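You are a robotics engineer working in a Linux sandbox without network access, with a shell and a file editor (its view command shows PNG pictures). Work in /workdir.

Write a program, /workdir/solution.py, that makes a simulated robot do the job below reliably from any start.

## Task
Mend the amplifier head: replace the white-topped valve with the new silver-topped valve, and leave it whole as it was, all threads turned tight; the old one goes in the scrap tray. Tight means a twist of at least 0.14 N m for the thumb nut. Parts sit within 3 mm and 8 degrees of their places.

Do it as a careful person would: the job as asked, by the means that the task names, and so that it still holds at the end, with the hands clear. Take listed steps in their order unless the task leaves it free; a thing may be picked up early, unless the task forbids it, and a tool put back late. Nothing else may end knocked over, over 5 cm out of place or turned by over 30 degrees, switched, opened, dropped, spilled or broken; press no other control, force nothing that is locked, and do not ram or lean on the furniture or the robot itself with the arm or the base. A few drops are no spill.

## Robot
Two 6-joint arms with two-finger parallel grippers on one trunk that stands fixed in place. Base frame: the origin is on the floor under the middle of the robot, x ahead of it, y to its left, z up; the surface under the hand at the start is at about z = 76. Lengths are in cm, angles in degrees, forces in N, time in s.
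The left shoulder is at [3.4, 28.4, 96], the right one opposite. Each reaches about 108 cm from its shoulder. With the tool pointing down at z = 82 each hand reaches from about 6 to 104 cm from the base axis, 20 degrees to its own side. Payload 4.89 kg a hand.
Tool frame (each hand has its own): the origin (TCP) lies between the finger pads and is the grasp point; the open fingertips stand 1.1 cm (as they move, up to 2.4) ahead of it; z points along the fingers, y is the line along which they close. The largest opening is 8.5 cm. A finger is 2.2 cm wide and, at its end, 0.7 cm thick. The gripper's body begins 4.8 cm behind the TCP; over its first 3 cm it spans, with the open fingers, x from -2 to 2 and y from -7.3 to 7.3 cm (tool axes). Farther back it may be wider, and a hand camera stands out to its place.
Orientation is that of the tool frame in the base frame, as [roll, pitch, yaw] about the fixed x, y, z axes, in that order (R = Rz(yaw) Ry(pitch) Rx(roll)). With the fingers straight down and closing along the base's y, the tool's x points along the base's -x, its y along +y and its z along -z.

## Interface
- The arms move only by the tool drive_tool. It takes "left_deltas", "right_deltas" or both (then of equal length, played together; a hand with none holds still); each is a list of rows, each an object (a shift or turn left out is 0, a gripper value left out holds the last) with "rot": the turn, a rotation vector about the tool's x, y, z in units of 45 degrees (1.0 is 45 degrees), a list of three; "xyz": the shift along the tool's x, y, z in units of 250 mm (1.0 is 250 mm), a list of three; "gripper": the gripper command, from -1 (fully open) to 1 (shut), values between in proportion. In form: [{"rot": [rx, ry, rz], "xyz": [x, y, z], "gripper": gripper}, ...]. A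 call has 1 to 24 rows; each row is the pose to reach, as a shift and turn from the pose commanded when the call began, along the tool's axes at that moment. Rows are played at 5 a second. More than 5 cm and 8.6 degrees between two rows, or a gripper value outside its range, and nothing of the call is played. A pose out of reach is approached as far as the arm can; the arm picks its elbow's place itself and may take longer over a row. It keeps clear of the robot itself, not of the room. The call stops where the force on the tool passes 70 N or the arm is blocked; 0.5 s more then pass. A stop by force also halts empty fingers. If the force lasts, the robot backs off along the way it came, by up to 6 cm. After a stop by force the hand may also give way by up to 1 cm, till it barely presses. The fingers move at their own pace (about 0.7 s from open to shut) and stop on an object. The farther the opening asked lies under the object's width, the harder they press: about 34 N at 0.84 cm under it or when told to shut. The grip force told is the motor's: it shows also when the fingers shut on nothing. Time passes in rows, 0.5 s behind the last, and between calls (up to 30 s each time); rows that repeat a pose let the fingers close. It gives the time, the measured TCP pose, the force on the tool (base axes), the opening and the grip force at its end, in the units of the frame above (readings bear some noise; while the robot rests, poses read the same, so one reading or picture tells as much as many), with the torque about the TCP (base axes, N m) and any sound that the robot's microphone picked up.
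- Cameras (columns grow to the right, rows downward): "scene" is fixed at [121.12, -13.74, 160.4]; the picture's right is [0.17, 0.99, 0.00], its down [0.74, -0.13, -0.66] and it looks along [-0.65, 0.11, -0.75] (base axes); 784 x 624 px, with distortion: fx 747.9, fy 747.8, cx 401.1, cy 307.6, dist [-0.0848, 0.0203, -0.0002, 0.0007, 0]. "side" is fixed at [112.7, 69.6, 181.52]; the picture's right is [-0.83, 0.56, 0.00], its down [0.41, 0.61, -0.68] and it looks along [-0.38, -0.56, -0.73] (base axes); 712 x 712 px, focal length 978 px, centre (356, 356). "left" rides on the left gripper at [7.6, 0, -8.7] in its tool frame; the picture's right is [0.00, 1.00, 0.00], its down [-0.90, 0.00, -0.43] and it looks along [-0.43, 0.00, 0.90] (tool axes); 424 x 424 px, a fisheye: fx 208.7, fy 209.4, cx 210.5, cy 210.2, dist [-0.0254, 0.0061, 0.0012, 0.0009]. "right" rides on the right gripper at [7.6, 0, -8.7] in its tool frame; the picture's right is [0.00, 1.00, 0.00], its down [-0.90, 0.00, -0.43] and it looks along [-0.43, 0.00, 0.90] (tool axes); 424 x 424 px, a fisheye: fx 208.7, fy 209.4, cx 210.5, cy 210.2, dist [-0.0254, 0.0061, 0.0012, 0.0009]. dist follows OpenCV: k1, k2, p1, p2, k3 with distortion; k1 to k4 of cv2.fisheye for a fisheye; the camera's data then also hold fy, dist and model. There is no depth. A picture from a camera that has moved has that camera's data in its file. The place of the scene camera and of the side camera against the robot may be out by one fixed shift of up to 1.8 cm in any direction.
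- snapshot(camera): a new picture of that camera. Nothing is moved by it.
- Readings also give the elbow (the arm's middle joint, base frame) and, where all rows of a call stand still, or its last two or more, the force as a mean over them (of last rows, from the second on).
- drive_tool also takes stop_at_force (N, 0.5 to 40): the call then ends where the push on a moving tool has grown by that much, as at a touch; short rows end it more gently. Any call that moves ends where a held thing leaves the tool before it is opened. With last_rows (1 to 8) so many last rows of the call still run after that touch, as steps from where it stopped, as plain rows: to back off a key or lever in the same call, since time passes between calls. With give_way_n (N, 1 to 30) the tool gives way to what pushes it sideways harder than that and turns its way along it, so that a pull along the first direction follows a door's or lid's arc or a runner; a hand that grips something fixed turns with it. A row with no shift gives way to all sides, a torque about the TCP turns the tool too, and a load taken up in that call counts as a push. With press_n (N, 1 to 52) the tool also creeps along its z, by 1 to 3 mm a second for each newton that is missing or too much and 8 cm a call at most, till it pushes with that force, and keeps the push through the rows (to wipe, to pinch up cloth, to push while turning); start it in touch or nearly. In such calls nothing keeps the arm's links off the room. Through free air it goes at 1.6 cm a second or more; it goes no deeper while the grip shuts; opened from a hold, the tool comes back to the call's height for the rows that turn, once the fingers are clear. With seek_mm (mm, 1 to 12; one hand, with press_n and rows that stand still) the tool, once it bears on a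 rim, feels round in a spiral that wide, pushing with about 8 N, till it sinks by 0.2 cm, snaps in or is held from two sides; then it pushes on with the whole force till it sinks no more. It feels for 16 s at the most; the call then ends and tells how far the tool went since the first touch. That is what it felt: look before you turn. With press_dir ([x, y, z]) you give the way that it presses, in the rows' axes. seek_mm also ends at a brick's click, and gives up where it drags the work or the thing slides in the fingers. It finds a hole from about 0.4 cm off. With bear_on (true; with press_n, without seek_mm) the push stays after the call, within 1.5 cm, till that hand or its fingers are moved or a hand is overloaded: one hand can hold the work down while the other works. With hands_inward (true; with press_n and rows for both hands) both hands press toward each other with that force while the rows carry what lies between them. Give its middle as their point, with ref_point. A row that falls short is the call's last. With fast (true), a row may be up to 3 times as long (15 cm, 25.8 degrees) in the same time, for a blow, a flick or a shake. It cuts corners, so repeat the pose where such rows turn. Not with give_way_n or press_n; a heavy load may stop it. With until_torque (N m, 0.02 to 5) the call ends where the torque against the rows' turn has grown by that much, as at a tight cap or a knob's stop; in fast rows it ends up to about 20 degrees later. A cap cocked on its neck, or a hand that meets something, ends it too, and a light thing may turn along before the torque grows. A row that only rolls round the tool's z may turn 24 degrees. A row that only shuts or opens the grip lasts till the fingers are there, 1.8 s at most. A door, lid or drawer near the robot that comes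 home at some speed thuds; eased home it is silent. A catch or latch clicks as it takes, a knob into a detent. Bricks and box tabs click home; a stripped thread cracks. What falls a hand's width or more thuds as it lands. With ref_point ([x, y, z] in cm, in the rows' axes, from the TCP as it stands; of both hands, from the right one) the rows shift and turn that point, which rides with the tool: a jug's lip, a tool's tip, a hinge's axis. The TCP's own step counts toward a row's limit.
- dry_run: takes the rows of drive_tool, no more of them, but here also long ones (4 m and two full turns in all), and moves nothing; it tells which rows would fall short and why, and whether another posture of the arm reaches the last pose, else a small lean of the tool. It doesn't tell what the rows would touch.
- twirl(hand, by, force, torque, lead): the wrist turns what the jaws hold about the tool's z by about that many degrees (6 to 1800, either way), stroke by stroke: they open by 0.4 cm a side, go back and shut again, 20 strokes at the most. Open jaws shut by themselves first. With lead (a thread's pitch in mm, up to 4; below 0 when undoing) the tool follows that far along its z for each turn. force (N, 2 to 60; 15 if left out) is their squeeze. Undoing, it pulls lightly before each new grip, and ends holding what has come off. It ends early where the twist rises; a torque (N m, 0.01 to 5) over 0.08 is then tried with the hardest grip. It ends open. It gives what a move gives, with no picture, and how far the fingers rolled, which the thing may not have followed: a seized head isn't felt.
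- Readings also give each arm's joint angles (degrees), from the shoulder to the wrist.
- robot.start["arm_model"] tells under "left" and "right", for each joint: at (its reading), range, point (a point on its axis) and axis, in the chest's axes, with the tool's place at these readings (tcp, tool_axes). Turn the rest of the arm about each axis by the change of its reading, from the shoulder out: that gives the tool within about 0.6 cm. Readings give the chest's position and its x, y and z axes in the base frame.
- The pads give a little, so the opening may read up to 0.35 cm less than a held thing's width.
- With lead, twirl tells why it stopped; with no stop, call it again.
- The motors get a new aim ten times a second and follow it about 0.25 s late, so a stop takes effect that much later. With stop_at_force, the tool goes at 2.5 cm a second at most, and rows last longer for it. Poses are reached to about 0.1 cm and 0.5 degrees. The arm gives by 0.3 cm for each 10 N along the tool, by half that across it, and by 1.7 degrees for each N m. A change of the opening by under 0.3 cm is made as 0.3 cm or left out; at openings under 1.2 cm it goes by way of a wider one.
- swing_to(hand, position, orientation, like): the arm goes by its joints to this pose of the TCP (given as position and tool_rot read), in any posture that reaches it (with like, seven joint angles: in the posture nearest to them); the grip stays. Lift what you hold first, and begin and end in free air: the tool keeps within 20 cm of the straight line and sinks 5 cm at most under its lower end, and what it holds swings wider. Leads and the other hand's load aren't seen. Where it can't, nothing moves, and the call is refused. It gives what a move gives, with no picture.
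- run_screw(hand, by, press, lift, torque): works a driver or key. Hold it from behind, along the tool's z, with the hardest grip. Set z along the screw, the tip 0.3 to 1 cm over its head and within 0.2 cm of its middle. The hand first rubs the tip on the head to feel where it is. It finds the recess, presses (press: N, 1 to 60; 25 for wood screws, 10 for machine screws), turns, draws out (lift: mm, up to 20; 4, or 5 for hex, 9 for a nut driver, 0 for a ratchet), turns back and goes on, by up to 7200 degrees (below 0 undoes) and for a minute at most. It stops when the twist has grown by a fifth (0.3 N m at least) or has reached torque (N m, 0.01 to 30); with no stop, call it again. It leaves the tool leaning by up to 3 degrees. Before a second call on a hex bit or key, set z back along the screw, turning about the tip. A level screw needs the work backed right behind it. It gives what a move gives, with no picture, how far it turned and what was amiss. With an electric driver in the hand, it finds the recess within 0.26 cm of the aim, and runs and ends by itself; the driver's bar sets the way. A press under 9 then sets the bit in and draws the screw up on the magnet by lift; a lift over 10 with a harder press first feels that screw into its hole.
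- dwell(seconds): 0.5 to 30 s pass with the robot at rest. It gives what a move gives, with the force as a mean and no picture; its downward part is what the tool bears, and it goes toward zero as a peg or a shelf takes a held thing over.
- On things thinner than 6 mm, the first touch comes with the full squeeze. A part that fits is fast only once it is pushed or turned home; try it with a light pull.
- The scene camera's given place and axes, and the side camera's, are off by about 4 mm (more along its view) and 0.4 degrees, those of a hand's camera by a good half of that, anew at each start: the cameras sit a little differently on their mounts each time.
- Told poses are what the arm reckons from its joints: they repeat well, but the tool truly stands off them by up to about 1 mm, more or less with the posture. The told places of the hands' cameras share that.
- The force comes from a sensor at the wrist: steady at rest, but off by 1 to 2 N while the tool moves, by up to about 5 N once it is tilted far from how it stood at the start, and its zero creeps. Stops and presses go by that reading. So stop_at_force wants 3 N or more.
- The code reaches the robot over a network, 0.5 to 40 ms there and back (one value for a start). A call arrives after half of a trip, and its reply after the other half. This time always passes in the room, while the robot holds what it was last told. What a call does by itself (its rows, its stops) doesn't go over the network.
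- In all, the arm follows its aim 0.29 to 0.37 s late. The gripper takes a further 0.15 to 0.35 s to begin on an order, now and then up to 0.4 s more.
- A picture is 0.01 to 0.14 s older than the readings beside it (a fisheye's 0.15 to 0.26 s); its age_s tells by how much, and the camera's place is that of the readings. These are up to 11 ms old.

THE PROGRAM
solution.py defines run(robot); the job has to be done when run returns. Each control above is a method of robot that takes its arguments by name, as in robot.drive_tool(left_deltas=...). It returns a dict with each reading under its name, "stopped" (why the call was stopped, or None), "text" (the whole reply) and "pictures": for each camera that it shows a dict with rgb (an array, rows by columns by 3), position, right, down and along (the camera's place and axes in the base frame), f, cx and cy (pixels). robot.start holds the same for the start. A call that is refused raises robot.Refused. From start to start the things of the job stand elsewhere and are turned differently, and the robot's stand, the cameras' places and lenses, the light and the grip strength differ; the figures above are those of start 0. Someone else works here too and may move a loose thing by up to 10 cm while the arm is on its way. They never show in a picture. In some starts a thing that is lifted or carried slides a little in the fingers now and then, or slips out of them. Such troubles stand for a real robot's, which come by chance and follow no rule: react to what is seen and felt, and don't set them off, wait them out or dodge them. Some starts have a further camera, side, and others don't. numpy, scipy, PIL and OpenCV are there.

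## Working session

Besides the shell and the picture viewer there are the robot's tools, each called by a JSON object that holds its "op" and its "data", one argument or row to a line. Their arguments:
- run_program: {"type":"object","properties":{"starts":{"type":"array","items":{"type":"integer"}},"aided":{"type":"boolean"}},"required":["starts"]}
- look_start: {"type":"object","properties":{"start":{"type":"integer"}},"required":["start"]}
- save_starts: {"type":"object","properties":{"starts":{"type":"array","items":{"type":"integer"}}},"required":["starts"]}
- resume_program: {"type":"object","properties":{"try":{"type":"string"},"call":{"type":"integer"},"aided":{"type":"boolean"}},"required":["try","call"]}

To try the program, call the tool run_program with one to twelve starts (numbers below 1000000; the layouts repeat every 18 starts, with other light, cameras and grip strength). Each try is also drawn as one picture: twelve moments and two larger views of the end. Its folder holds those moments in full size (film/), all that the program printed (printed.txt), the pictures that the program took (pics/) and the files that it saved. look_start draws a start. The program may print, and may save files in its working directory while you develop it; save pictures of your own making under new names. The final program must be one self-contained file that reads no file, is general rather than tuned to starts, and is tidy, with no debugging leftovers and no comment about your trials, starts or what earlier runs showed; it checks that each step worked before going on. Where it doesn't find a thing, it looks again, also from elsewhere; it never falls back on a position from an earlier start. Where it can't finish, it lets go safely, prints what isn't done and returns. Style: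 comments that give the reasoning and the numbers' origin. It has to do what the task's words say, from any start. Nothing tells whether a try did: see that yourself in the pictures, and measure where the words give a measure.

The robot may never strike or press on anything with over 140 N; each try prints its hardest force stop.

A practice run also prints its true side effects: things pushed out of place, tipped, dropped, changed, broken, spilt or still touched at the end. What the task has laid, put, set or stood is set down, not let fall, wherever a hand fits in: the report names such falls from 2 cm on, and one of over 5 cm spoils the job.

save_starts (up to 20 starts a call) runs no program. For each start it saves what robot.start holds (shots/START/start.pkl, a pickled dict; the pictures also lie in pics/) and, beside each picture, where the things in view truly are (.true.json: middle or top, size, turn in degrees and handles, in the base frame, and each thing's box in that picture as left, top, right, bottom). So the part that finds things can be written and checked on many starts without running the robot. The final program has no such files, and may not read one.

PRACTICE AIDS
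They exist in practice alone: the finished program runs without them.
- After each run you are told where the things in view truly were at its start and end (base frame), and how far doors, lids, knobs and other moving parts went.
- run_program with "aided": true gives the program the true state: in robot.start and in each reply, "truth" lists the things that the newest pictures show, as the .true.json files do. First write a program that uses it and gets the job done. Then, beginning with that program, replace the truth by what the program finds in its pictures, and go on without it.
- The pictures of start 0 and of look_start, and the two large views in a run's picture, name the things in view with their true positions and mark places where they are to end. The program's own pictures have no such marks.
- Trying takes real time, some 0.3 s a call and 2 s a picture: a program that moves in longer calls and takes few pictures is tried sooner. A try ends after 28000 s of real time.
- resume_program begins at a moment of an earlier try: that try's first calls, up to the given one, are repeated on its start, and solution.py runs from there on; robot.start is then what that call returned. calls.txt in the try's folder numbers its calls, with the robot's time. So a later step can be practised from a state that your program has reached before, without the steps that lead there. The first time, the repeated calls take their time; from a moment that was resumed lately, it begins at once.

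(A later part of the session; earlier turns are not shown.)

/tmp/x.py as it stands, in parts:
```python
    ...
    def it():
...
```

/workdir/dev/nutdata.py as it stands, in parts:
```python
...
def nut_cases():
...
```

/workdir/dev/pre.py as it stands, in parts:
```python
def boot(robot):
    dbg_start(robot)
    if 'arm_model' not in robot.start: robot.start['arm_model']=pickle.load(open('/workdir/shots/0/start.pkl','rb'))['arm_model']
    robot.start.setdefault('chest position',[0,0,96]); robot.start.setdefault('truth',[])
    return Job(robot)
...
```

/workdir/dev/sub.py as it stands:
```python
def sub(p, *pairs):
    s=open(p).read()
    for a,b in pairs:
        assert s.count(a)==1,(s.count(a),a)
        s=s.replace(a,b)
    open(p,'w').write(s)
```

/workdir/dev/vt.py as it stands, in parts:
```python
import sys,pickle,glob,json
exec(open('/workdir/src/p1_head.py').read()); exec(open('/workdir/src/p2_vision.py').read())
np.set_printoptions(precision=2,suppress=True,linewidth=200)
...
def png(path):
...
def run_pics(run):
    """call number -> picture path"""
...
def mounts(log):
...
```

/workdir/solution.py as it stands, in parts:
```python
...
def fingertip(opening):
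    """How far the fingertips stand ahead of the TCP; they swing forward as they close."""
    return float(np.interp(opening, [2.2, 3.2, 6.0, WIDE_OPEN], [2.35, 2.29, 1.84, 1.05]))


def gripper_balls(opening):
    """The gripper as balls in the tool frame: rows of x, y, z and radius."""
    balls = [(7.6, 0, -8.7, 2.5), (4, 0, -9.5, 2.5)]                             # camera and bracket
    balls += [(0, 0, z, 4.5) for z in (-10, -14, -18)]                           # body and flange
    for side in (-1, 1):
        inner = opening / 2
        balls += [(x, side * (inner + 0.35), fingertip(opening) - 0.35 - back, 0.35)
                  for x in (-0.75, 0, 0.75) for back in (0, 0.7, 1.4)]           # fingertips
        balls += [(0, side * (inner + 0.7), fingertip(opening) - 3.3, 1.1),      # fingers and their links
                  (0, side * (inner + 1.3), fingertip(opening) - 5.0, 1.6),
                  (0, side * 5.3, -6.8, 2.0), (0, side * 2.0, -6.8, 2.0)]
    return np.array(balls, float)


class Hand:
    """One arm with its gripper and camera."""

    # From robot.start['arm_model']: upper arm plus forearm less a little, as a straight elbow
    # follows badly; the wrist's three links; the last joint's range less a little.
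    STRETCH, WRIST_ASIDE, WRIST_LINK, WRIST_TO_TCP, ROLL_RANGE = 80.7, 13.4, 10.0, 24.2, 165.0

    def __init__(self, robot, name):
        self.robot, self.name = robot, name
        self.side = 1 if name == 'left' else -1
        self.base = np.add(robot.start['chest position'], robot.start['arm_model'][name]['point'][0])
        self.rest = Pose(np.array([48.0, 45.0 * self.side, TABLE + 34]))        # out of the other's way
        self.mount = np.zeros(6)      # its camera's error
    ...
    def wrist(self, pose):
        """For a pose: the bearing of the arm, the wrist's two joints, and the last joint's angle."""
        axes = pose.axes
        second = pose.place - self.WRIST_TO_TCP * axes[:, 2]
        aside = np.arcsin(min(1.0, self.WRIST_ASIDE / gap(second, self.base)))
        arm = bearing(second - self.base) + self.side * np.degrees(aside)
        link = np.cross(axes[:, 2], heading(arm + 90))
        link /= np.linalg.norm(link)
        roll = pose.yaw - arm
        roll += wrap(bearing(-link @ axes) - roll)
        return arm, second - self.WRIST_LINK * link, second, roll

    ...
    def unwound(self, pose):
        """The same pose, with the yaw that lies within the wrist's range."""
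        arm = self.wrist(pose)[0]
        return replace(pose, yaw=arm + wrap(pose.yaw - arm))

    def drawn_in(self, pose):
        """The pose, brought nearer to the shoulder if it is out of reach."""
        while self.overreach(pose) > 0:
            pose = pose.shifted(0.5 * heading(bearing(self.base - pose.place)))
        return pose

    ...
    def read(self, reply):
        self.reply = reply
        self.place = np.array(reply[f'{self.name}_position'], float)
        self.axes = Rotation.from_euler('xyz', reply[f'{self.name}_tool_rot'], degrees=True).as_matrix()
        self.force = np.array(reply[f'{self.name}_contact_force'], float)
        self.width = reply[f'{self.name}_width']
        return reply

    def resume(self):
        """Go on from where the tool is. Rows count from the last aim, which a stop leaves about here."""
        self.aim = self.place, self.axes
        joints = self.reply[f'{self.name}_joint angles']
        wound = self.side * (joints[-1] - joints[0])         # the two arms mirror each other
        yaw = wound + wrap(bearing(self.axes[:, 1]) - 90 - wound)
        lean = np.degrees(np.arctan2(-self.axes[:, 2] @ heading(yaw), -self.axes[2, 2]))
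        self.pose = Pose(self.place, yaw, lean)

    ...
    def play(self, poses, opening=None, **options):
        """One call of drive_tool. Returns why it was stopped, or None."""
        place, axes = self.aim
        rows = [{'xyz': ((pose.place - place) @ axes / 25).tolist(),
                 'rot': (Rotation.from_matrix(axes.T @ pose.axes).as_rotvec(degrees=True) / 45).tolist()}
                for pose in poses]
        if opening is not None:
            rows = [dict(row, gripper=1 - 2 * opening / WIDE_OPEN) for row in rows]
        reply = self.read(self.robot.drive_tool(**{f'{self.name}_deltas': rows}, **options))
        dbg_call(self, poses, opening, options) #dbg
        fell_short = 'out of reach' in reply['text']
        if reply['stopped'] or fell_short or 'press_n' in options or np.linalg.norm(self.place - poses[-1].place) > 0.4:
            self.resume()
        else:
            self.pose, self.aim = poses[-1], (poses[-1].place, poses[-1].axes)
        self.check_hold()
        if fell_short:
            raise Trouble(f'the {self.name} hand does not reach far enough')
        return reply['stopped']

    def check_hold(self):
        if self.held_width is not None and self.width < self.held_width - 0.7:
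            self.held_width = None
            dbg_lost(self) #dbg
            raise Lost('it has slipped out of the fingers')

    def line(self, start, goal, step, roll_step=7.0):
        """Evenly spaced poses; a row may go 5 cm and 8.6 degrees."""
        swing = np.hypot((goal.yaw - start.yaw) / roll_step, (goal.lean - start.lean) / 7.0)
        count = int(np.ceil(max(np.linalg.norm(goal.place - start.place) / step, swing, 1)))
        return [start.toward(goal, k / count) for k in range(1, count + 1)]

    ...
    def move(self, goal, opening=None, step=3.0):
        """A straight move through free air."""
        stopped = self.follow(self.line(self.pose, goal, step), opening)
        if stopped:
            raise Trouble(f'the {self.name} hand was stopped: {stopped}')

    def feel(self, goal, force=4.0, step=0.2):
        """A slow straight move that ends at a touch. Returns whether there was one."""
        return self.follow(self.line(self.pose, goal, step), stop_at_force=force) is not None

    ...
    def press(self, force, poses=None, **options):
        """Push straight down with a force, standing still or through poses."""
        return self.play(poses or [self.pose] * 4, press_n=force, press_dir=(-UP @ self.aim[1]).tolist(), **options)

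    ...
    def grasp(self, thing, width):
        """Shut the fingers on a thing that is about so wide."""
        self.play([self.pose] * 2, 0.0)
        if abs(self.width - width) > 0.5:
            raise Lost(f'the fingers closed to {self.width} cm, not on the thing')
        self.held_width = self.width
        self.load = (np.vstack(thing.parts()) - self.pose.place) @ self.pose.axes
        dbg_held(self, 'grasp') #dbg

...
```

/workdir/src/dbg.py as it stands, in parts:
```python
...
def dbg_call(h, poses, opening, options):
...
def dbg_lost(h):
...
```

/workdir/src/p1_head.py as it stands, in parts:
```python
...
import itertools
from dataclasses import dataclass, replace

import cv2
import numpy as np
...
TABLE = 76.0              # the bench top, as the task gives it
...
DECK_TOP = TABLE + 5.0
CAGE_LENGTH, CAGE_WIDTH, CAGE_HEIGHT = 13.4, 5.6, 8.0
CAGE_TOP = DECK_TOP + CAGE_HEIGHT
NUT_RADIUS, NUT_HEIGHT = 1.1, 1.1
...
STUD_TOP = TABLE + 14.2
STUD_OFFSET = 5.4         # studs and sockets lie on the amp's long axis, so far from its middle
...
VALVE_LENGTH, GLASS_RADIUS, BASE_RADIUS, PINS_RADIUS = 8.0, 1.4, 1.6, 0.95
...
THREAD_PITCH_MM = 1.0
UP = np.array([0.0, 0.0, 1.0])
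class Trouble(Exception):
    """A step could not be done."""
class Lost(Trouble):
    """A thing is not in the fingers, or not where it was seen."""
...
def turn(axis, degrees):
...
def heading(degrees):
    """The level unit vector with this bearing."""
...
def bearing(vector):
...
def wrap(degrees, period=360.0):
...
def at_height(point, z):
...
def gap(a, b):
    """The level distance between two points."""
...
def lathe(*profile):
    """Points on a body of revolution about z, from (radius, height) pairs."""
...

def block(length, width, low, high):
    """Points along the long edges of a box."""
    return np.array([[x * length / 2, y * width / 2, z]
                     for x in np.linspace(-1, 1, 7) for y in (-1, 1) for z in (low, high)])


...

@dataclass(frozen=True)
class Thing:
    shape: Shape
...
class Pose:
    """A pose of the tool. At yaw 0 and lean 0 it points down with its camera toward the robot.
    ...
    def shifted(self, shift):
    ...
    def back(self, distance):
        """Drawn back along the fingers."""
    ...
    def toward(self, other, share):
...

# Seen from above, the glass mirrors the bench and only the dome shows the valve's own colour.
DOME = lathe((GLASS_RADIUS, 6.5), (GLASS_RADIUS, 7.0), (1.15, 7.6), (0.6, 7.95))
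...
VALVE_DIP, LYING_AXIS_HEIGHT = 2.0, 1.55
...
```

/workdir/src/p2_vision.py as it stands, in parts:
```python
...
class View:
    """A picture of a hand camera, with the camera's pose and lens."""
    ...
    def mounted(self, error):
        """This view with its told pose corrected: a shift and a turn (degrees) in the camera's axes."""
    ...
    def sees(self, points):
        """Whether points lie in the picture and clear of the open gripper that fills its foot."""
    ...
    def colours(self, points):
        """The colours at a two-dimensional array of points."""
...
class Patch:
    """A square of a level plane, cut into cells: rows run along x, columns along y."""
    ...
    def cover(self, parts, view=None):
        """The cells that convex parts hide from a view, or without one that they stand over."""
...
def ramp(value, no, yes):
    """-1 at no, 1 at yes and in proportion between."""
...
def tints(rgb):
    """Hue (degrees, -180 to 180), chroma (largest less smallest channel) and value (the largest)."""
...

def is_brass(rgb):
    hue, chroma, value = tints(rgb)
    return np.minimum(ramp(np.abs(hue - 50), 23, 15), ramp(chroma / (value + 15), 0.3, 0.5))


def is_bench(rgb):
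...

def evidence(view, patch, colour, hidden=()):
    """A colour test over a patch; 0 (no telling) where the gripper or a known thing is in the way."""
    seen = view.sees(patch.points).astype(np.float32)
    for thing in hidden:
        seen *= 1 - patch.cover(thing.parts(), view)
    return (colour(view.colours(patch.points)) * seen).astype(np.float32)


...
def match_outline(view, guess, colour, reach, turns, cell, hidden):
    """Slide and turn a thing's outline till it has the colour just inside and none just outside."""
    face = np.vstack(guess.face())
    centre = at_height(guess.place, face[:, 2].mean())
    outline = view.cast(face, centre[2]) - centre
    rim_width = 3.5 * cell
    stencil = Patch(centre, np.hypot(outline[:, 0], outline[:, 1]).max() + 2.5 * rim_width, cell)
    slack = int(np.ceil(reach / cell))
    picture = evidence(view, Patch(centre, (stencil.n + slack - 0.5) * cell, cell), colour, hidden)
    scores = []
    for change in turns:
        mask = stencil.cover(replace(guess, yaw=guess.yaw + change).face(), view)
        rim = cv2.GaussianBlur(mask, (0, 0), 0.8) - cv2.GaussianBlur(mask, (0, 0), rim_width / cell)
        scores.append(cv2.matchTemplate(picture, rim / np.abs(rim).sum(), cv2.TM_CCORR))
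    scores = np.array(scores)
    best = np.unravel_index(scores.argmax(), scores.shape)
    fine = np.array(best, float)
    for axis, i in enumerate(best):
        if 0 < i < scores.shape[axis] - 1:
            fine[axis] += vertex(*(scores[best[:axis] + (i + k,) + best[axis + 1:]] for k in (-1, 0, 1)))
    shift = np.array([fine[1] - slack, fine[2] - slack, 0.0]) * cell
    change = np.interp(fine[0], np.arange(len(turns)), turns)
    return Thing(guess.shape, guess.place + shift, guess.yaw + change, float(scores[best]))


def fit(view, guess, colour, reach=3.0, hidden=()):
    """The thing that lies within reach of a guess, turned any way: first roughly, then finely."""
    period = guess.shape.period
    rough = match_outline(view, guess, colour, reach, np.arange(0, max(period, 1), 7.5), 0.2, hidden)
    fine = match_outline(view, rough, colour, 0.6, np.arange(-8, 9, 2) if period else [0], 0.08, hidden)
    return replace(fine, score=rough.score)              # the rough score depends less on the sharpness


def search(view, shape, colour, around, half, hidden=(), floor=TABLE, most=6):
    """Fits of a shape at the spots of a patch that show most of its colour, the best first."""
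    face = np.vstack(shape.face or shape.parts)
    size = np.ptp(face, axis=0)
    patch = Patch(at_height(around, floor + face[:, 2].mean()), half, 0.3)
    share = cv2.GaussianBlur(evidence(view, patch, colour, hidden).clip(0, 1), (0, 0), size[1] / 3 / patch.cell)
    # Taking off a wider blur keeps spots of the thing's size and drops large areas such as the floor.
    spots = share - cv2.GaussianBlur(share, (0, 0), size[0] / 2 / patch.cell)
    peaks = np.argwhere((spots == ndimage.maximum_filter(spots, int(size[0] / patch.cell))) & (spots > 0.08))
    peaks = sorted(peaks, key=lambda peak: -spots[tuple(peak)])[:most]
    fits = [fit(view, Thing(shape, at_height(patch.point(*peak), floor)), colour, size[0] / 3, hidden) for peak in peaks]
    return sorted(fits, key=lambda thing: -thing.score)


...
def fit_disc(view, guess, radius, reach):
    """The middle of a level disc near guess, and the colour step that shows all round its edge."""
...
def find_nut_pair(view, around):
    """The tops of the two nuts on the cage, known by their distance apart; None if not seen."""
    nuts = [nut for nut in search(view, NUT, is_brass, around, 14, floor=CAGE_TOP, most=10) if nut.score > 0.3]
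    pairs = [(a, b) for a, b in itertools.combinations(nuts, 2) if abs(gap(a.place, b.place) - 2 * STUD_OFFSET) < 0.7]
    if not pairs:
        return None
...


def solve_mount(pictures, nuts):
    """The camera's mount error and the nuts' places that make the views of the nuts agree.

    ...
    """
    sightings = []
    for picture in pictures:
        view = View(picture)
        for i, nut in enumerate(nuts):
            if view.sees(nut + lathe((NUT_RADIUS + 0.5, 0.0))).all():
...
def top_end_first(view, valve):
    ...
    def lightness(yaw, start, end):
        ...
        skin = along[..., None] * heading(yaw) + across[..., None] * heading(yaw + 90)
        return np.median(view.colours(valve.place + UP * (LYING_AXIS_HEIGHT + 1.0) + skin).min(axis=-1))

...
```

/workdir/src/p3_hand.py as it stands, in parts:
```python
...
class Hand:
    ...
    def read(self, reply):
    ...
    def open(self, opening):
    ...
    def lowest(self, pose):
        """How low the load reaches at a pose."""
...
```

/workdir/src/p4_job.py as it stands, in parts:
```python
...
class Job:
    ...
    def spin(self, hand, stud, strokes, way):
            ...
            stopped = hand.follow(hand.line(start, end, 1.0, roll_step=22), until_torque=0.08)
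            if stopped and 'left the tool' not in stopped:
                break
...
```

View /workdir/dev/m1.png

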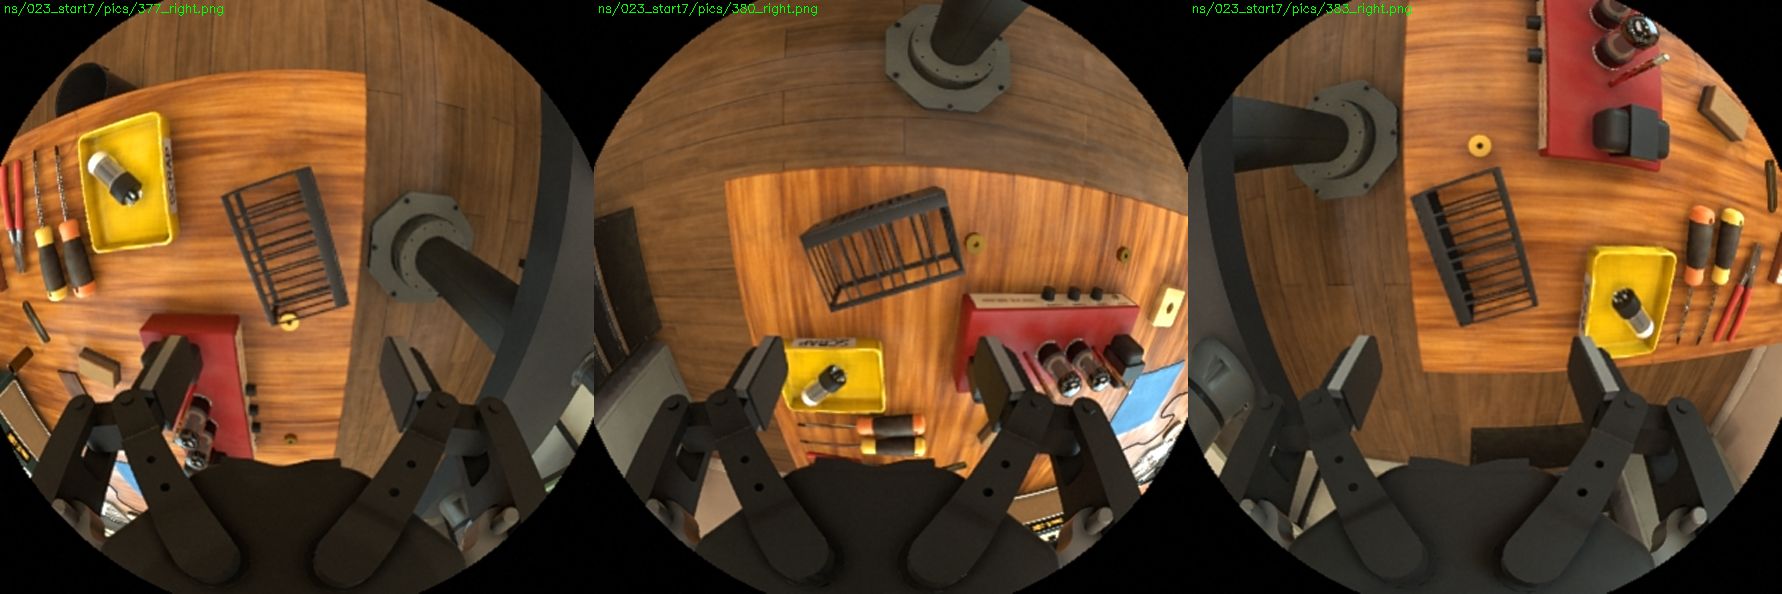

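```bash
cd /workdir; mkdir -p old1; cp src/* old1/; python3 - <<'E'
exec(open('dev/sub.py').read())
s=open('src/p1_head.py').read()
a=s.index('def block('); b=s.index('@dataclass(frozen=True)\nclass Pose')
s=s[:a]+'''def block(length, width, low, high, x=0.0, y=0.0):
    """Points on the top and the bottom of a box that stands over (x, y)."""
    return np.array([[x + along * length / 2, y + across * width / 2, z]
                     for along in np.linspace(-1, 1, 7) for across in (-1, 0, 1) for z in (low, high)])


def foot_of(points):
    """The point under the middle of a body, level with its lowest."""
    return at_height((points.min(axis=0) + points.max(axis=0)) / 2, points[:, 2].min())


@dataclass(frozen=True, eq=False)
class Shape:
    """A body at rest, as a union of convex parts. Its origin is on its foot."""
    parts: list
    period: float = 180   # it looks the same after this turn about the vertical; 0 if round
    face: list = None     # the parts that show its colour, if not all do
    discs: tuple = ()     # level circles that place it finely: middle and radius
    grips: tuple = ()     # where the pads take it, closing along y: x, z and its width there
    heads: tuple = ()     # if it is not upright: the bearings that a quarter turn may bring to the top

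    def tipped(self, axis, degrees, **changes):
        """The same body, come to rest on another side."""
        rotation = turn(axis, degrees)
        foot = foot_of(np.vstack(self.parts) @ rotation.T)
        parts, face = ([part @ rotation.T - foot for part in group] for group in (self.parts, self.face or self.parts))
        return Shape(parts, **{'face': face, **changes})


@dataclass(frozen=True)
class Thing:
    shape: Shape
    place: np.ndarray
    yaw: float = 0.0
    score: float = 0.0    # how well its outline fitted the picture, at most 1

    def point(self, local):
        return self.place + np.asarray(local) @ turn('z', self.yaw).T

    def parts(self):
        return [self.point(part) for part in self.shape.parts]

    def face(self):
        return [self.point(part) for part in self.shape.face or self.shape.parts]

    @cached_property
    def points(self):
        return np.vstack(self.parts())

    @cached_property
    def top(self):
        return self.points[:, 2].max()

    def distance(self, points):
        """How far points are from the boxes round this thing's parts."""
        local = (points - self.place) @ turn('z', self.yaw)
        return np.min([np.linalg.norm(local - local.clip(part.min(axis=0), part.max(axis=0)), axis=-1)
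                       for part in self.shape.parts], axis=0)


'''+s[b:]
a=s.index('# Seen from above, the glass')
s=s[:a]+'''# --------------------------------------------------------------------------------------- shapes

# Seen from above, the glass mirrors the bench and only the dome shows the valve's own colour.
DOME = lathe((GLASS_RADIUS, 6.5), (GLASS_RADIUS, 7.0), (1.15, 7.6), (0.6, VALVE_LENGTH))
STANDING_VALVE = Shape([lathe((PINS_RADIUS, 0.0), (PINS_RADIUS, 1.0)), lathe((BASE_RADIUS, 1.0), (BASE_RADIUS, 2.9)),
                        lathe((GLASS_RADIUS, 2.9), (GLASS_RADIUS, 6.5)), DOME],
                       0, [DOME], grips=[(0.0, 5.6, 2 * GLASS_RADIUS)])
LYING_VALVE = STANDING_VALVE.tipped('y', 90, period=360, face=None, heads=[0], grips=[
    (x, 1.55, 2 * radius) for x, radius in ((1.2, GLASS_RADIUS), (0.3, GLASS_RADIUS), (2.2, GLASS_RADIUS), (-1.9, BASE_RADIUS))])

# A nut's sides mirror the bench, too. Its grip lets the fingertips end 0.2 cm over its foot.
NUT = Shape([lathe((0.0, 0.0), (NUT_RADIUS, 0.0), (NUT_RADIUS, NUT_HEIGHT))], 0, [lathe((NUT_RADIUS, NUT_HEIGHT))],
            discs=[((0.0, 0.0, NUT_HEIGHT), NUT_RADIUS)], grips=[(0.0, 0.9, 2 * NUT_RADIUS)])
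NUT_ON_RIM = NUT.tipped('y', 90, face=None)

# Of the wire cage there show the lid, the corner posts and the frame round its open bottom.
CAGE_FRAME = [block(CAGE_LENGTH, CAGE_WIDTH, CAGE_HEIGHT - 0.9, CAGE_HEIGHT)]
for one in (-1, 1):
    CAGE_FRAME += [block(CAGE_LENGTH, 0.3, 0.0, 0.45, y=one * (CAGE_WIDTH - 0.3) / 2),
                   block(0.3, CAGE_WIDTH, 0.0, 0.45, x=one * (CAGE_LENGTH - 0.3) / 2)]
    CAGE_FRAME += [block(0.3, 0.3, 0.0, CAGE_HEIGHT, one * (CAGE_LENGTH - 0.3) / 2, other * (CAGE_WIDTH - 0.3) / 2)
                   for other in (-1, 1)]
CAGE = Shape([block(CAGE_LENGTH, CAGE_WIDTH, 0.0, CAGE_HEIGHT)], 180, CAGE_FRAME, grips=[(0.0, 6.3, CAGE_WIDTH)],
             discs=[((x, 0.0, CAGE_HEIGHT), 0.42) for x in (-STUD_OFFSET, STUD_OFFSET)])      # the holes for the studs
# It is too long to be gripped endwise, so from its side or its back it is righted by way of its end.
CAGE_ON_END = CAGE.tipped('y', 90, period=360, heads=[0], grips=[(2.8, 10.0, CAGE_WIDTH)])
CAGE_ON_SIDE = CAGE.tipped('x', 90, period=360, heads=[0, 180], grips=[(x, 4.8, CAGE_HEIGHT) for x in (0.0, 2.5, -2.5)])
CAGE_ON_BACK = CAGE.tipped('x', 180, heads=[0, 180], grips=[(x, 7.0, CAGE_WIDTH) for x in (0.0, 2.5, -2.5)])

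HOLDER = Shape([block(7.0, 7.0, 0.0, 2.0)], 90, grips=[(0.0, 1.2, 7.0)])
TRAY = Shape([block(14.0, 11.0, 0.0, 2.8)])
TRAY_FLOOR = TABLE + 0.4

# The amp's fixed parts, about the middle between its studs: x to the robot's left, y toward the robot.
CHASSIS = Shape([block(26.0, 11.0, 0.0, DECK_TOP - TABLE), block(12.0, 1.4, 1.5, 3.5, 4.0, 6.2)])   # with its knobs
TRANSFORMER = Shape([block(4.3, 6.0, 0.0, 5.1)])
TRANSFORMER_PLACE = 10.15, -1.3
STUD = Shape([block(0.6, 0.6, 0.0, STUD_TOP - DECK_TOP)])
'''
s=s.replace("from dataclasses import dataclass, replace\n","from dataclasses import dataclass, replace\nfrom functools import cached_property\n")
open('src/p1_head.py','w').write(s)

sub('src/p2_vision.py',
('''def is_brass(rgb):
    hue, chroma, value = tints(rgb)
    return np.minimum(ramp(np.abs(hue - 50), 23, 15), ramp(chroma / (value + 15), 0.3, 0.5))
''','''def is_brass(rgb):
    """Dull brass is only a little yellower than wood, whose hue is 18 + value / 17, give or take 2."""
    hue, chroma, value = tints(rgb)
    return np.minimum.reduce([ramp(hue - 18 - value / 17, 2, 6), ramp(hue, 73, 65), ramp(chroma / (value + 15), 0.3, 0.5)])
'''),
('''def evidence(view, patch, colour, hidden=()):
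    """A colour test over a patch; 0 (no telling) where the gripper or a known thing is in the way."""
    seen = view.sees(patch.points).astype(np.float32)
    for thing in hidden:
        seen *= 1 - patch.cover(thing.parts(), view)
    return (colour(view.colours(patch.points)) * seen).astype(np.float32)
''','''def in_sight(view, patch, hidden):
    """1 over a patch, but 0 where the gripper or one of the known things is in the way."""
    parts = [part for thing in hidden for part in thing.parts()]
    return view.sees(patch.points) * (1 - patch.cover(parts, view))


def evidence(view, patch, colour, hidden=()):
    """A colour test over a patch; 0 where there is no telling."""
    return (colour(view.colours(patch.points)) * in_sight(view, patch, hidden)).astype(np.float32)
'''),
('''    face = np.vstack(guess.face())
    centre = at_height(guess.place, face[:, 2].mean())
''','''    face = np.vstack(guess.face())
    centre = at_height(guess.place, guess.face()[0][:, 2].mean())
'''),
('''    scores = []
    for change in turns:
        mask = stencil.cover(replace(guess, yaw=guess.yaw + change).face(), view)
        rim = cv2.GaussianBlur(mask, (0, 0), 0.8) - cv2.GaussianBlur(mask, (0, 0), rim_width / cell)
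        scores.append(cv2.matchTemplate(picture, rim / np.abs(rim).sum(), cv2.TM_CCORR))
    scores = np.array(scores)
''','''    rims = []
    for change in turns:
        mask = stencil.cover(replace(guess, yaw=guess.yaw + change).face(), view)
        rim = cv2.GaussianBlur(mask, (0, 0), 0.8) - cv2.GaussianBlur(mask, (0, 0), rim_width / cell)
        rims.append(rim / np.abs(rim).sum())
    scores = np.array([cv2.matchTemplate(picture, rim, cv2.TM_CCORR) for rim in rims])
'''),
('''    return Thing(guess.shape, guess.place + shift, guess.yaw + change, float(scores[best]))
''','''    # A thing that is partly hidden is judged by the rest, if that is most of it.
    shown = (np.abs(rims[best[0]]) * in_sight(view, Patch(centre + shift, (stencil.n - 0.5) * cell, cell), hidden)).sum()
    return Thing(guess.shape, guess.place + shift, guess.yaw + change, float(scores[best] / max(shown, 0.7)))
'''),
('''    return replace(fine, score=rough.score)              # the rough score depends less on the sharpness
''','''    if fine.shape.discs:                                 # the one most nearly under the camera
        middle, radius = min(((fine.point(local), radius) for local, radius in fine.shape.discs),
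                             key=lambda disc: gap(disc[0], view.position))
        fine = replace(fine, place=fine.place + fit_disc(view, middle, radius, 0.5)[0] - middle)
    return replace(fine, score=rough.score)              # the rough score depends less on the sharpness
'''),
('''    face = np.vstack(shape.face or shape.parts)
    size = np.ptp(face, axis=0)
    patch = Patch(at_height(around, floor + face[:, 2].mean()), half, 0.3)
    share = cv2.GaussianBlur(evidence(view, patch, colour, hidden).clip(0, 1), (0, 0), size[1] / 3 / patch.cell)
    # Taking off a wider blur keeps spots of the thing's size and drops large areas such as the floor.
    spots = share - cv2.GaussianBlur(share, (0, 0), size[0] / 2 / patch.cell)
    peaks = np.argwhere((spots == ndimage.maximum_filter(spots, int(size[0] / patch.cell))) & (spots > 0.08))
    peaks = sorted(peaks, key=lambda peak: -spots[tuple(peak)])[:most]
    fits = [fit(view, Thing(shape, at_height(patch.point(*peak), floor)), colour, size[0] / 3, hidden) for peak in peaks]
''','''    face = shape.face or shape.parts
    width, length = sorted(np.ptp(np.vstack(face), axis=0)[:2])
    patch = Patch(at_height(around, floor + face[0][:, 2].mean()), half, 0.3)
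    share = cv2.GaussianBlur(evidence(view, patch, colour, hidden).clip(0, 1), (0, 0), width / 3 / patch.cell)
    # Taking off a wider blur keeps spots of the thing's size and drops large areas such as the floor.
    spots = share - cv2.GaussianBlur(share, (0, 0), length / 2 / patch.cell)
    peaks = np.argwhere((spots == ndimage.maximum_filter(spots, int(length / patch.cell))) & (spots > 0.05))
    peaks = sorted(peaks, key=lambda peak: -spots[tuple(peak)])[:most]
    fits = [fit(view, Thing(shape, at_height(patch.point(*peak), floor)), colour, length / 2.5, hidden) for peak in peaks]
'''),
("valve.place + UP * (LYING_AXIS_HEIGHT + 1.0) + skin","valve.place + UP * (BASE_RADIUS + 1.0) + skin"),
)
E
cat > dev/x2.py <<'E'
exec(open('/workdir/dev/nutdata.py').read())
import time
for run,v,c in nut_cases():
    t=time.time()
    F=search(v,NUT,is_brass,c,20)
    print(run,[(round(gap(f.place,c),2),round(f.score,2)) for f in F[:4]], round(time.time()-t,1))
for run in sorted(os.listdir('/workdir/runs')):
    if run[:3] not in ('014','015'): continue
    P,log=run_pics(run); M=mounts(log)
    l=[l for l in log if 'mount right' in l][0]; st=np.array([float(x) for x in re.search(r'\[\[([^\]]*)\]',l).group(1).split()])
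    mid=st+[0,5.4,0]
    for c in [c for c in P if 3<c<36]:
        v=View(png(P[c]))
        if v.position[2]<104: continue
        F=search(v,NUT,is_brass,mid,14,floor=CAGE_TOP,most=10)
        tr=[round(f.score,2) for f in F if min(gap(f.place,st),gap(f.place,st+[0,10.8,0]))<1.2]; fa=[round(f.score,2) for f in F if min(gap(f.place,st),gap(f.place,st+[0,10.8,0]))>=1.2]
        if abs(v.position[1]-mid[1])<12 and v.position[2]<108: print(run,c,tr,fa[:2],end=' | ')
    print()
E
python3 dev/x2.py
```

```text
014_start0 [(0.1, 0.93), (12.39, 0.52), (18.6, 0.5), (6.41, 0.37)] 0.0
014_start0 [(0.51, 0.91), (17.68, 0.58), (18.23, 0.37), (6.77, 0.35)] 0.0
014_start1 [(0.22, 0.94), (10.96, 0.64), (15.29, 0.49), (20.02, 0.45)] 0.0
014_start1 [(0.08, 0.9), (15.55, 0.53), (18.17, 0.48), (6.45, 0.41)] 0.0
014_start4 [(0.12, 0.94), (6.78, 0.4), (19.13, 0.39), (11.05, 0.31)] 0.0
014_start4 [(0.3, 0.87), (17.83, 0.55), (6.31, 0.42), (18.82, 0.36)] 0.0
015_start12 [(0.01, 0.92), (19.64, 0.36), (17.22, 0.23)] 0.0
015_start13 [(0.01, 0.92), (20.47, 0.46), (6.43, 0.39), (17.75, 0.36)] 0.0
015_start13 [(0.4, 0.87), (11.71, 0.55), (12.46, 0.53), (18.06, 0.49)] 0.0
015_start14 [(0.08, 0.9), (19.23, 0.53), (5.42, 0.36), (19.97, 0.33)] 0.0
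015_start14 [(0.35, 0.91), (11.67, 0.57), (19.43, 0.46), (17.28, 0.43)] 0.0
015_start2 [(0.09, 0.96), (16.04, 0.88), (12.24, 0.55), (19.05, 0.51)] 0.0
015_start2 [(0.08, 0.9), (17.5, 0.53), (6.35, 0.41), (18.86, 0.32)] 0.0
015_start3 [(0.4, 0.93), (18.64, 0.47), (17.48, 0.31), (19.1, 0.3)] 0.0
015_start3 [(0.17, 0.77), (6.54, 0.42), (17.04, 0.42), (5.14, 0.29)] 0.0
015_start5 [(0.12, 0.94), (18.76, 0.58), (6.28, 0.43), (17.74, 0.28)] 0.0
015_start5 [(0.36, 0.92), (17.39, 0.54), (6.34, 0.46), (10.93, 0.41)] 0.0
015_start6 [(0.42, 0.94), (18.52, 0.46), (17.67, 0.33), (12.65, 0.26)] 0.0
015_start8 [(0.08, 0.95), (18.71, 0.5), (7.03, 0.39), (8.24, 0.26)] 0.0
015_start9 [(0.21, 0.92), (18.6, 0.59), (11.37, 0.41), (20.23, 0.38)] 0.0
015_start9 [(0.36, 0.86), (17.18, 0.55), (18.74, 0.38), (18.6, 0.36)] 0.0
014_start0 7 [0.97, 0.91] [0.69, 0.52] | 014_start0 30 [0.94, 0.9] [0.45, 0.43] | 
014_start1 7 [0.93, 0.9] [0.67, 0.65] | 014_start1 30 [0.95, 0.91] [0.52, 0.48] | 
014_start3 7 [0.87, 0.87] [0.53, 0.44] | 014_start3 30 [0.91, 0.86] [0.75, 0.53] | 
014_start4 7 [0.93, 0.92] [0.65, 0.41] | 014_start4 30 [0.93, 0.9] [0.42, 0.4] | 
015_start10 7 [0.96, 0.93] [0.65, 0.44] | 015_start10 30 [0.94, 0.92] [0.7, 0.42] | 
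015_start11 7 [0.95, 0.91] [0.56, 0.43] | 015_start11 30 [0.94, 0.86] [0.67, 0.58] | 015_start11 33 [0.96, 0.57] [0.54, 0.47] | 
015_start12 7 [0.96, 0.93] [0.5, 0.49] | 015_start12 31 [0.93, 0.93] [0.66, 0.5] | 
015_start13 7 [0.95, 0.92] [0.6, 0.52] | 015_start13 30 [0.95, 0.89] [0.69, 0.48] | 
015_start14 7 [0.94, 0.9] [0.67, 0.51] | 015_start14 30 [0.93, 0.89] [0.71, 0.42] | 
015_start2 7 [0.89, 0.77] [0.62, 0.6] | 015_start2 30 [0.95, 0.91] [0.72, 0.44] | 
015_start3 7 [0.89, 0.86] [0.53, 0.45] | 015_start3 30 [0.93, 0.87] [0.72, 0.5] | 
015_start5 7 [0.95, 0.92] [0.47, 0.4] | 015_start5 30 [0.93, 0.91] [0.62, 0.37] | 
015_start6 7 [0.93, 0.91] [0.66, 0.57] | 015_start6 30 [0.94, 0.93] [0.71, 0.64] | 
015_start7 7 [0.93, 0.9] [0.61, 0.44] | 015_start7 30 [0.93, 0.93] [0.52, 0.43] | 
015_start8 7 [0.91, 0.9] [0.69, 0.45] | 015_start8 30 [0.94, 0.86] [0.73, 0.43] | 
015_start9 7 [0.92, 0.8] [0.6, 0.59] | 015_start9 30 [0.95, 0.85] [0.74, 0.56] | 
```

```bash
cd /workdir; cat > dev/x2.py <<'E'
exec(open('/workdir/dev/nutdata.py').read())
N0=replace(NUT,discs=())
for run,v,c in nut_cases():
    f=fit(v,Thing(N0,c+[0.3,0.2,0]),is_brass,1.2)
    out=[(f.place-c)[:2]]
    for r in (0.5,0.2): out.append((fit_disc(v,f.place+UP*1.1,1.1,r)[0]-c)[:2])
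    out.append((fit_disc(v,f.place+UP*1.1,0.27,0.3)[0]-c)[:2])
    print(run,*out)
E
time python3 dev/x2.py
```

```text
014_start0 [ 0.07 -0.04] [ 0.08 -0.05] [ 0.08 -0.05] [ 0.12 -0.05]
014_start0 [-0.2  -0.01] [-0.51 -0.01] [-0.5  -0.01] [-0.19 -0.02]
014_start1 [ 0.07 -0.  ] [-0.22  0.03] [-0.23  0.03] [ 0.11 -0.  ]
014_start1 [-0.07  0.04] [-0.07  0.04] [-0.07  0.04] [0.01 0.01]
014_start4 [-0.03  0.13] [-0.01  0.1 ] [-0.01  0.1 ] [0.04 0.1 ]
014_start4 [-0.03 -0.18] [-0.22 -0.19] [-0.22 -0.19] [ 0.01 -0.18]
015_start12 [-0.05  0.03] [-0.    0.01] [-0.    0.01] [0.01 0.01]
015_start13 [0.03 0.03] [0.03 0.  ] [0.03 0.  ] [0.09 0.  ]
015_start13 [-0.15 -0.04] [-0.39 -0.07] [-0.39 -0.07] [-0.1  -0.05]
015_start14 [0.06 0.04] [0.08 0.01] [0.08 0.01] [0.08 0.04]
015_start14 [-0.08 -0.03] [-0.35 -0.03] [-0.35 -0.03] [-0.01 -0.04]
015_start2 [ 0.02 -0.02] [-0.25 -0.03] [-0.25 -0.03] [ 0.07 -0.05]
015_start2 [-0.11  0.07] [-0.05  0.07] [-0.05  0.07] [-0.02  0.07]
015_start3 [-0.13  0.09] [-0.39  0.09] [-0.39  0.09] [-0.08  0.06]
015_start3 [ 0.1  -0.08] [-0.14 -0.11] [-0.14 -0.11] [ 0.13 -0.05]
015_start5 [ 0.09 -0.01] [ 0.12 -0.01] [ 0.12 -0.01] [ 0.14 -0.02]
015_start5 [-0.19 -0.05] [-0.35 -0.07] [-0.35 -0.07] [-0.11 -0.07]
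015_start6 [-0.21  0.06] [-0.42  0.06] [-0.42  0.06] [-0.13  0.04]
015_start8 [-0.12 -0.05] [-0.09 -0.03] [-0.09 -0.03] [-0.07 -0.05]
015_start9 [ 0.09 -0.05] [-0.2  -0.05] [-0.2  -0.05] [ 0.14 -0.05]
015_start9 [-0.12  0.12] [-0.33  0.09] [-0.33  0.09] [-0.04  0.11]
real	0m0.678s
user	0m0.824s
sys	0m0.053s
```

```bash
cd /workdir; grep -c "heard=snap" runs/01[45]*/log.txt | tr '\n' ' '; grep -ho "heard=[a-z, ]*" runs/01[45]*/log.txt | sort | uniq -c; python3 - <<'E'
exec(open('dev/sub.py').read())
sub('src/p1_head.py',("discs=[((0.0, 0.0, NUT_HEIGHT), NUT_RADIUS)]","discs=[((0.0, 0.0, NUT_HEIGHT), 0.27)]"),
("    discs: tuple = ()     # level circles that place it finely: middle and radius","    holes: tuple = ()     # round holes in its top, which place it finely: middle and radius"),
("discs=[((0.0, 0.0, NUT","holes=[((0.0, 0.0, NUT"),
("discs=[((x, 0.0, CAGE_HEIGHT), 0.42) for x in (-STUD_OFFSET, STUD_OFFSET)])      # the holes for the studs","holes=[((x, 0.0, CAGE_HEIGHT), 0.42) for x in (-STUD_OFFSET, STUD_OFFSET)])"))
sub('src/p2_vision.py',("if fine.shape.discs:   ","if fine.shape.holes:   "),("in fine.shape.discs)","in fine.shape.holes)"),
("key=lambda disc: gap(disc[0]","key=lambda hole: gap(hole[0]"),("fit_disc(view, middle, radius, 0.5)","fit_disc(view, middle, radius, 0.4)"),
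("most=10) if nut.score > 0.3]","most=10) if nut.score > 0.7]"),
('''def solve_mount(pictures, nuts):''','''def solve_mount(views, nuts):'''),
('''    for picture in pictures:
        view = View(picture)
        for i, nut''','''    for view in views:
        for i, nut'''))
E
cat > src/p3_hand.py <<'E'

# ---------------------------------------------------------------------------------------- hands

WIDE_OPEN = 8.5
TRAVEL_HEIGHT = STUD_TOP + 5.0        # the fingertips, 2.4 cm under the TCP, clear the highest thing
PAD = 0.7                             # a thing is gripped this far up from the fingertips


def fingertip(opening):
    """How far the fingertips stand ahead of the TCP; they swing forward as they close."""
    return float(np.interp(opening, [2.2, 3.2, 6.0, WIDE_OPEN], [2.35, 2.29, 1.84, 1.05]))


@cache
def gripper_balls(opening):
    """The gripper as balls in the tool frame: rows of x, y, z and radius."""
    balls = [(7.6, 0, -8.7, 2.5), (4, 0, -9.5, 2.5)]                             # camera and bracket
    balls += [(0, 0, z, 4.5) for z in (-10, -14, -18)]                           # body and flange
    for side in (-1, 1):
        inner = opening / 2
        balls += [(x, side * (inner + 0.35), fingertip(opening) - 0.35 - back, 0.35)
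                  for x in (-0.75, 0, 0.75) for back in (0, 0.7, 1.4)]           # fingertips
        balls += [(0, side * (inner + 0.7), fingertip(opening) - 3.3, 1.1),      # fingers and their links
                  (0, side * (inner + 1.3), fingertip(opening) - 5.0, 1.6),
                  (0, side * 5.3, -6.8, 2.0), (0, side * 2.0, -6.8, 2.0)]
    return np.array(balls, float)


def clearance(centres, radii, things):
    """The least distance from a set of balls to any of the things; leading axes are kept."""
    return np.min([(thing.distance(centres) - radii).min(axis=-1) for thing in things], axis=0)


class Hand:
    """One arm with its gripper and camera."""

    # From robot.start['arm_model']: upper arm plus forearm less a little, as a straight elbow
    # follows badly; the wrist's three links; the last joint's range less a little.
    STRETCH, WRIST_ASIDE, WRIST_LINK, WRIST_TO_TCP, ROLL_RANGE = 80.7, 13.4, 10.0, 24.2, 165.0

    def __init__(self, robot, name):
        self.robot, self.name = robot, name
        self.side = 1 if name == 'left' else -1
        self.base = np.add(robot.start['chest position'], robot.start['arm_model'][name]['point'][0])
        self.rest = Pose(np.array([48.0, 45.0 * self.side, TABLE + 34]))        # out of the other's way
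        self.mount = np.zeros(6)      # its camera's error
        self.studs = None             # the right and the left nut's top, as this arm reckons them
        self.held_width = None
        self.heard = ''               # all sounds so far
        self.read(robot.start)
        self.resume()

    @property
    def stud(self):
        """Where the stud on this hand's side comes out of the cage."""
        return at_height(self.studs[int(self.side > 0)], CAGE_TOP)

    # ---- what the arm can do

    def wrist(self, pose):
        """For a pose: the bearing of the arm, the wrist's two joints, and the last joint's angle."""
        axes = pose.axes
        second = pose.place - self.WRIST_TO_TCP * axes[:, 2]
        aside = np.arcsin(min(1.0, self.WRIST_ASIDE / gap(second, self.base)))
        arm = bearing(second - self.base) + self.side * np.degrees(aside)
        link = np.cross(axes[:, 2], heading(arm + 90))
        link /= np.linalg.norm(link)
        roll = pose.yaw - arm
        roll += wrap(bearing(-link @ axes) - roll)
        return arm, second - self.WRIST_LINK * link, second, roll

    def overreach(self, pose):
        arm, first, _, _ = self.wrist(pose)
        return np.hypot((first - self.base) @ heading(arm), first[2] - self.base[2]) - self.STRETCH

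    def reaches(self, pose, spare=0.0):
        _, first, _, roll = self.wrist(pose)
        return (self.overreach(pose) < -spare and abs(roll) < self.ROLL_RANGE - 5 * spare
                and first[2] > TABLE + 10)           # the joint's housing stays off the bench

    def unwound(self, pose):
        """The same pose, with the yaw that lies within the wrist's range."""
        arm = self.wrist(pose)[0]
        return replace(pose, yaw=arm + wrap(pose.yaw - arm))

    def drawn_in(self, pose):
        """The pose, brought nearer to the shoulder if it is out of reach."""
        while self.overreach(pose) > 0:
            pose = pose.shifted(0.5 * heading(bearing(self.base - pose.place)))
        return pose

    def balls(self, pose, opening):
        """Centres and radii of balls that fill gripper and wrist at a pose."""
        balls = gripper_balls(opening)
        _, first, second, _ = self.wrist(pose)
        return np.vstack([first, second, pose.place + balls[:, :3] @ pose.axes.T]), np.r_[7.0, 7.0, balls[:, 3]]

    # ---- readings

    def read(self, reply):
        self.reply = reply
        self.place = np.array(reply[f'{self.name}_position'], float)
        self.axes = Rotation.from_euler('xyz', reply[f'{self.name}_tool_rot'], degrees=True).as_matrix()
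        self.width = reply[f'{self.name}_width']
        self.heard += f' {reply.get("heard") or ""}'
        return reply

    def resume(self):
        """Go on from where the tool is. Rows count from the last aim, which a stop leaves about here."""
        self.aim = self.place, self.axes
        joints = self.reply[f'{self.name}_joint angles']
        wound = self.side * (joints[-1] - joints[0])         # the two arms mirror each other
        yaw = wound + wrap(bearing(self.axes[:, 1]) - 90 - wound)
        lean = np.degrees(np.arctan2(-self.axes[:, 2] @ heading(yaw), -self.axes[2, 2]))
        self.pose = Pose(self.place, yaw, lean)

    def look(self):
        self.play([self.pose] * 2)                   # the picture is up to 0.26 s old: be at rest
        picture = self.robot.snapshot(camera=self.name)['pictures'][self.name]
        return View(picture).mounted(self.mount)

    # ---- moves

    def play(self, poses, opening=None, **options):
        """One call of drive_tool. Returns why it was stopped, or None."""
        place, axes = self.aim
        rows = [{'xyz': ((pose.place - place) @ axes / 25).tolist(),
                 'rot': (Rotation.from_matrix(axes.T @ pose.axes).as_rotvec(degrees=True) / 45).tolist()}
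                for pose in poses]
        if opening is not None:
            rows = [dict(row, gripper=1 - 2 * opening / WIDE_OPEN) for row in rows]
        reply = self.read(self.robot.drive_tool(**{f'{self.name}_deltas': rows}, **options))
        dbg_call(self, poses, opening, options) #dbg
        fell_short = 'out of reach' in reply['text']
        if reply['stopped'] or fell_short or 'press_n' in options or np.linalg.norm(self.place - poses[-1].place) > 0.4:
            self.resume()
        else:
            self.pose, self.aim = poses[-1], (poses[-1].place, poses[-1].axes)
        if self.held_width and (self.width < self.held_width - 0.7 or 'left the tool' in (reply['stopped'] or '')):
            dbg_lost(self) #dbg
            raise Lost('it has slipped out of the fingers')
        if fell_short:
            raise Trouble(f'the {self.name} hand does not reach far enough')
        return reply['stopped']

    def line(self, start, goal, step, roll_step=7.0):
        """Evenly spaced poses; a row may go 5 cm and 8.6 degrees."""
        swing = np.hypot((goal.yaw - start.yaw) / roll_step, (goal.lean - start.lean) / 7.0)
        count = int(np.ceil(max(np.linalg.norm(goal.place - start.place) / step, swing, 1)))
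        return [start.toward(goal, k / count) for k in range(1, count + 1)]

    def follow(self, poses, opening=None, **options):
        for k in range(0, len(poses), 24):
            stopped = self.play(poses[k:k + 24], opening, **options)
            if stopped:
                return stopped
        return None

    def glide(self, poses, opening=None):
        """A move through free air."""
        stopped = self.follow(poses, opening)
        if stopped:
            raise Trouble(f'the {self.name} hand was stopped: {stopped}')

    def move(self, goal, opening=None, step=2.0):
        self.glide(self.line(self.pose, goal, step), opening)

    def travel(self, goal, opening=WIDE_OPEN, height=TRAVEL_HEIGHT):
        """Take the empty hand up to a safe height, across, and down to the goal."""
        start, over = (pose.at(max(pose.place[2], height)) for pose in (self.pose, goal))
        if start.place[2] > self.pose.place[2] + 0.3:
            self.move(self.drawn_in(start), step=4.0)
        across = [self.drawn_in(pose) for pose in self.line(self.pose, over, 4.0)]
        self.glide(across + self.line(across[-1], goal, 3.0), opening)

    def feel(self, goal, force=4.0, step=0.2):
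        """A slow straight move that ends at a touch. Returns whether there was one."""
        return self.follow(self.line(self.pose, goal, step), stop_at_force=force) is not None

    def true_up(self):
        """Let the next rows count from the measured pose, to make up for the millimetre that the joints lag."""
        self.aim = self.place, self.axes

    def press(self, force, poses=None, **options):
        """Push straight down with a force, standing still or through poses."""
        return self.play(poses or [self.pose] * 4, press_n=force, press_dir=(-UP @ self.aim[1]).tolist(), **options)

    def open(self, opening):
        self.held_width = None
        self.play([self.pose] * 2, opening)

    def grasp(self, width):
        """Shut the fingers on a thing that is about so wide."""
        self.play([self.pose] * 2, 0.0)
        if abs(self.width - width) > 0.5:
            raise Lost(f'the fingers closed to {self.width} cm, not on the thing')
        self.held_width = self.width

    def release(self, opening):
        """Let go and draw back along the fingers, slowly at first so as not to upset the thing."""
        self.open(opening)
        self.move(self.pose.back(2), step=0.5)
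        self.move(self.drawn_in(self.pose.back(3)))

    def let_go(self):
        """End a grip that has failed. What is still between the fingers is first lowered till it rests."""
        if self.held_width:
            opening, self.held_width = min(self.held_width + 1.6, WIDE_OPEN), None
            self.play([self.pose] * 4)               # time for the fingers to shut on nothing
            if self.width > 0.5:
                self.feel(self.pose.at(TABLE + 1.0), step=0.5)
            self.release(opening)

    def twirl(self, by, **options):
        """Turn a nut along its thread. Returns why that ended (or '') and how far the fingers rolled."""
        self.held_width = None
        reply = self.read(self.robot.twirl(hand=self.name, by=by, lead=np.copysign(THREAD_PITCH_MM, by), **options))
        dbg_call(self, None, None, dict(options, by=by)) #dbg
        self.resume()
        return reply['stopped'] or '', abs(reply.get('fingers rolled', 0.0))


@dataclass(frozen=True, eq=False)
class Hold:
    """A way for a hand to grip a named thing where it lies."""
    hand: Hand
    name: str
    thing: Thing
    pose: Pose
    width: float

    @property
    def opening(self):
        return min(self.width + 1.6, WIDE_OPEN)

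    def carried(self, points, pose):
        """Where points of the thing come to when the hand takes it to a pose."""
        return pose.place + (points - self.pose.place) @ self.pose.axes @ pose.axes.T

    def load(self, pose):
        return self.carried(self.thing.points, pose)

    def at(self, pose):
        """The same hold, taken to a pose with the same lean."""
        thing = replace(self.thing, place=self.carried(self.thing.place, pose), yaw=self.thing.yaw + pose.yaw - self.pose.yaw)
        return replace(self, thing=thing, pose=pose)

    def onto(self, spot, turned=0.0, tipped=0.0):
        """The pose that rests the thing on a spot, turned about the vertical and tipped about the pads' line."""
        pose = Pose(spot, self.pose.yaw + turned, self.pose.lean + tipped)
        return self.hand.unwound(pose.shifted(spot - foot_of(self.load(pose))))

E
sed -i 's/from functools import cached_property/from functools import cache, cached_property/' src/p1_head.py; grep -h "fingers rolled" runs/015_start5/log.txt | cut -c1-250
```

```text
runs/014_start0/log.txt:1 runs/014_start1/log.txt:1 runs/014_start3/log.txt:0 runs/014_start4/log.txt:1 runs/015_start10/log.txt:0 runs/015_start11/log.txt:0 runs/015_start12/log.txt:1 runs/015_start13/log.txt:1 runs/015_start14/log.txt:1 runs/015_start2/log.txt:1 runs/015_start3/log.txt:1 runs/015_start5/log.txt:1 runs/015_start6/log.txt:1 runs/015_start7/log.txt:1 runs/015_start8/log.txt:1 runs/015_start9/log.txt:1      13 heard=pop 
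     13 heard=snap 
      2 heard=thud stopped in row 
!93 [149] l [73.44  5.46 91.5 ] o=None w=3.28 gf=0.1 f=[ 0.1  0.5 -0.7] m=0.0 by=-120 lead=-1.00 force=15 fingers rolled=-120.00 strokes=2 
!124 [251] l [73.5   5.37 92.57] o=None w=2.05 gf=33.6 f=[ 0.1  0.2 -0.9] m=-0.02 by=-900 lead=-1.00 force=15 fingers rolled=-360.00 strokes=3 it has come off its thread and is still held
!145 [295] r [73.48 -5.51 91.57] o=None w=3.28 gf=0.1 f=[ 0.1  0.2 -0.1] m=0.01 by=-120 lead=-1.00 force=15 fingers rolled=-120.00 strokes=2 
!176 [400] r [73.39 -5.42 92.56] o=None w=2.16 gf=33.6 f=[ 0.6  1.  -0.6] m=0.01 by=-900 lead=-1.00 force=15 fingers rolled=-360.00 strokes=3 it has come off its thread and is still held
!330 [664] l [73.5   5.38 92.12] o=None w=3.17 gf=0.1 f=[-0.2  0.4  0. ] m=-0.01 by=280 lead=1.00 force=15 torque=0.22 fingers rolled=280.00 strokes=3 
!356 [760] l [73.47  5.38 91.64] o=None w=3.17 gf=0.0 f=[-0.6  0.5  0. ] m=0.01 by=900 lead=1.00 force=15 torque=0.22 fingers rolled=308.00 strokes=4 the twist at the wrist rose to the torque asked for
!385 [825] r [73.45 -5.38 92.1 ] o=None w=3.23 gf=0.2 f=[ 1.7  0.6 -0.4] m=0.01 by=280 lead=1.00 force=15 torque=0.22 fingers rolled=280.00 strokes=3 
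!411 [931] r [73.45 -5.43 91.53] o=None w=3.28 gf=0.0 f=[1.  1.  0.3] m=0.01 by=900 lead=1.00 force=15 torque=0.22 fingers rolled=410.00 strokes=5 the twist at the wrist rose to the torque asked for
```

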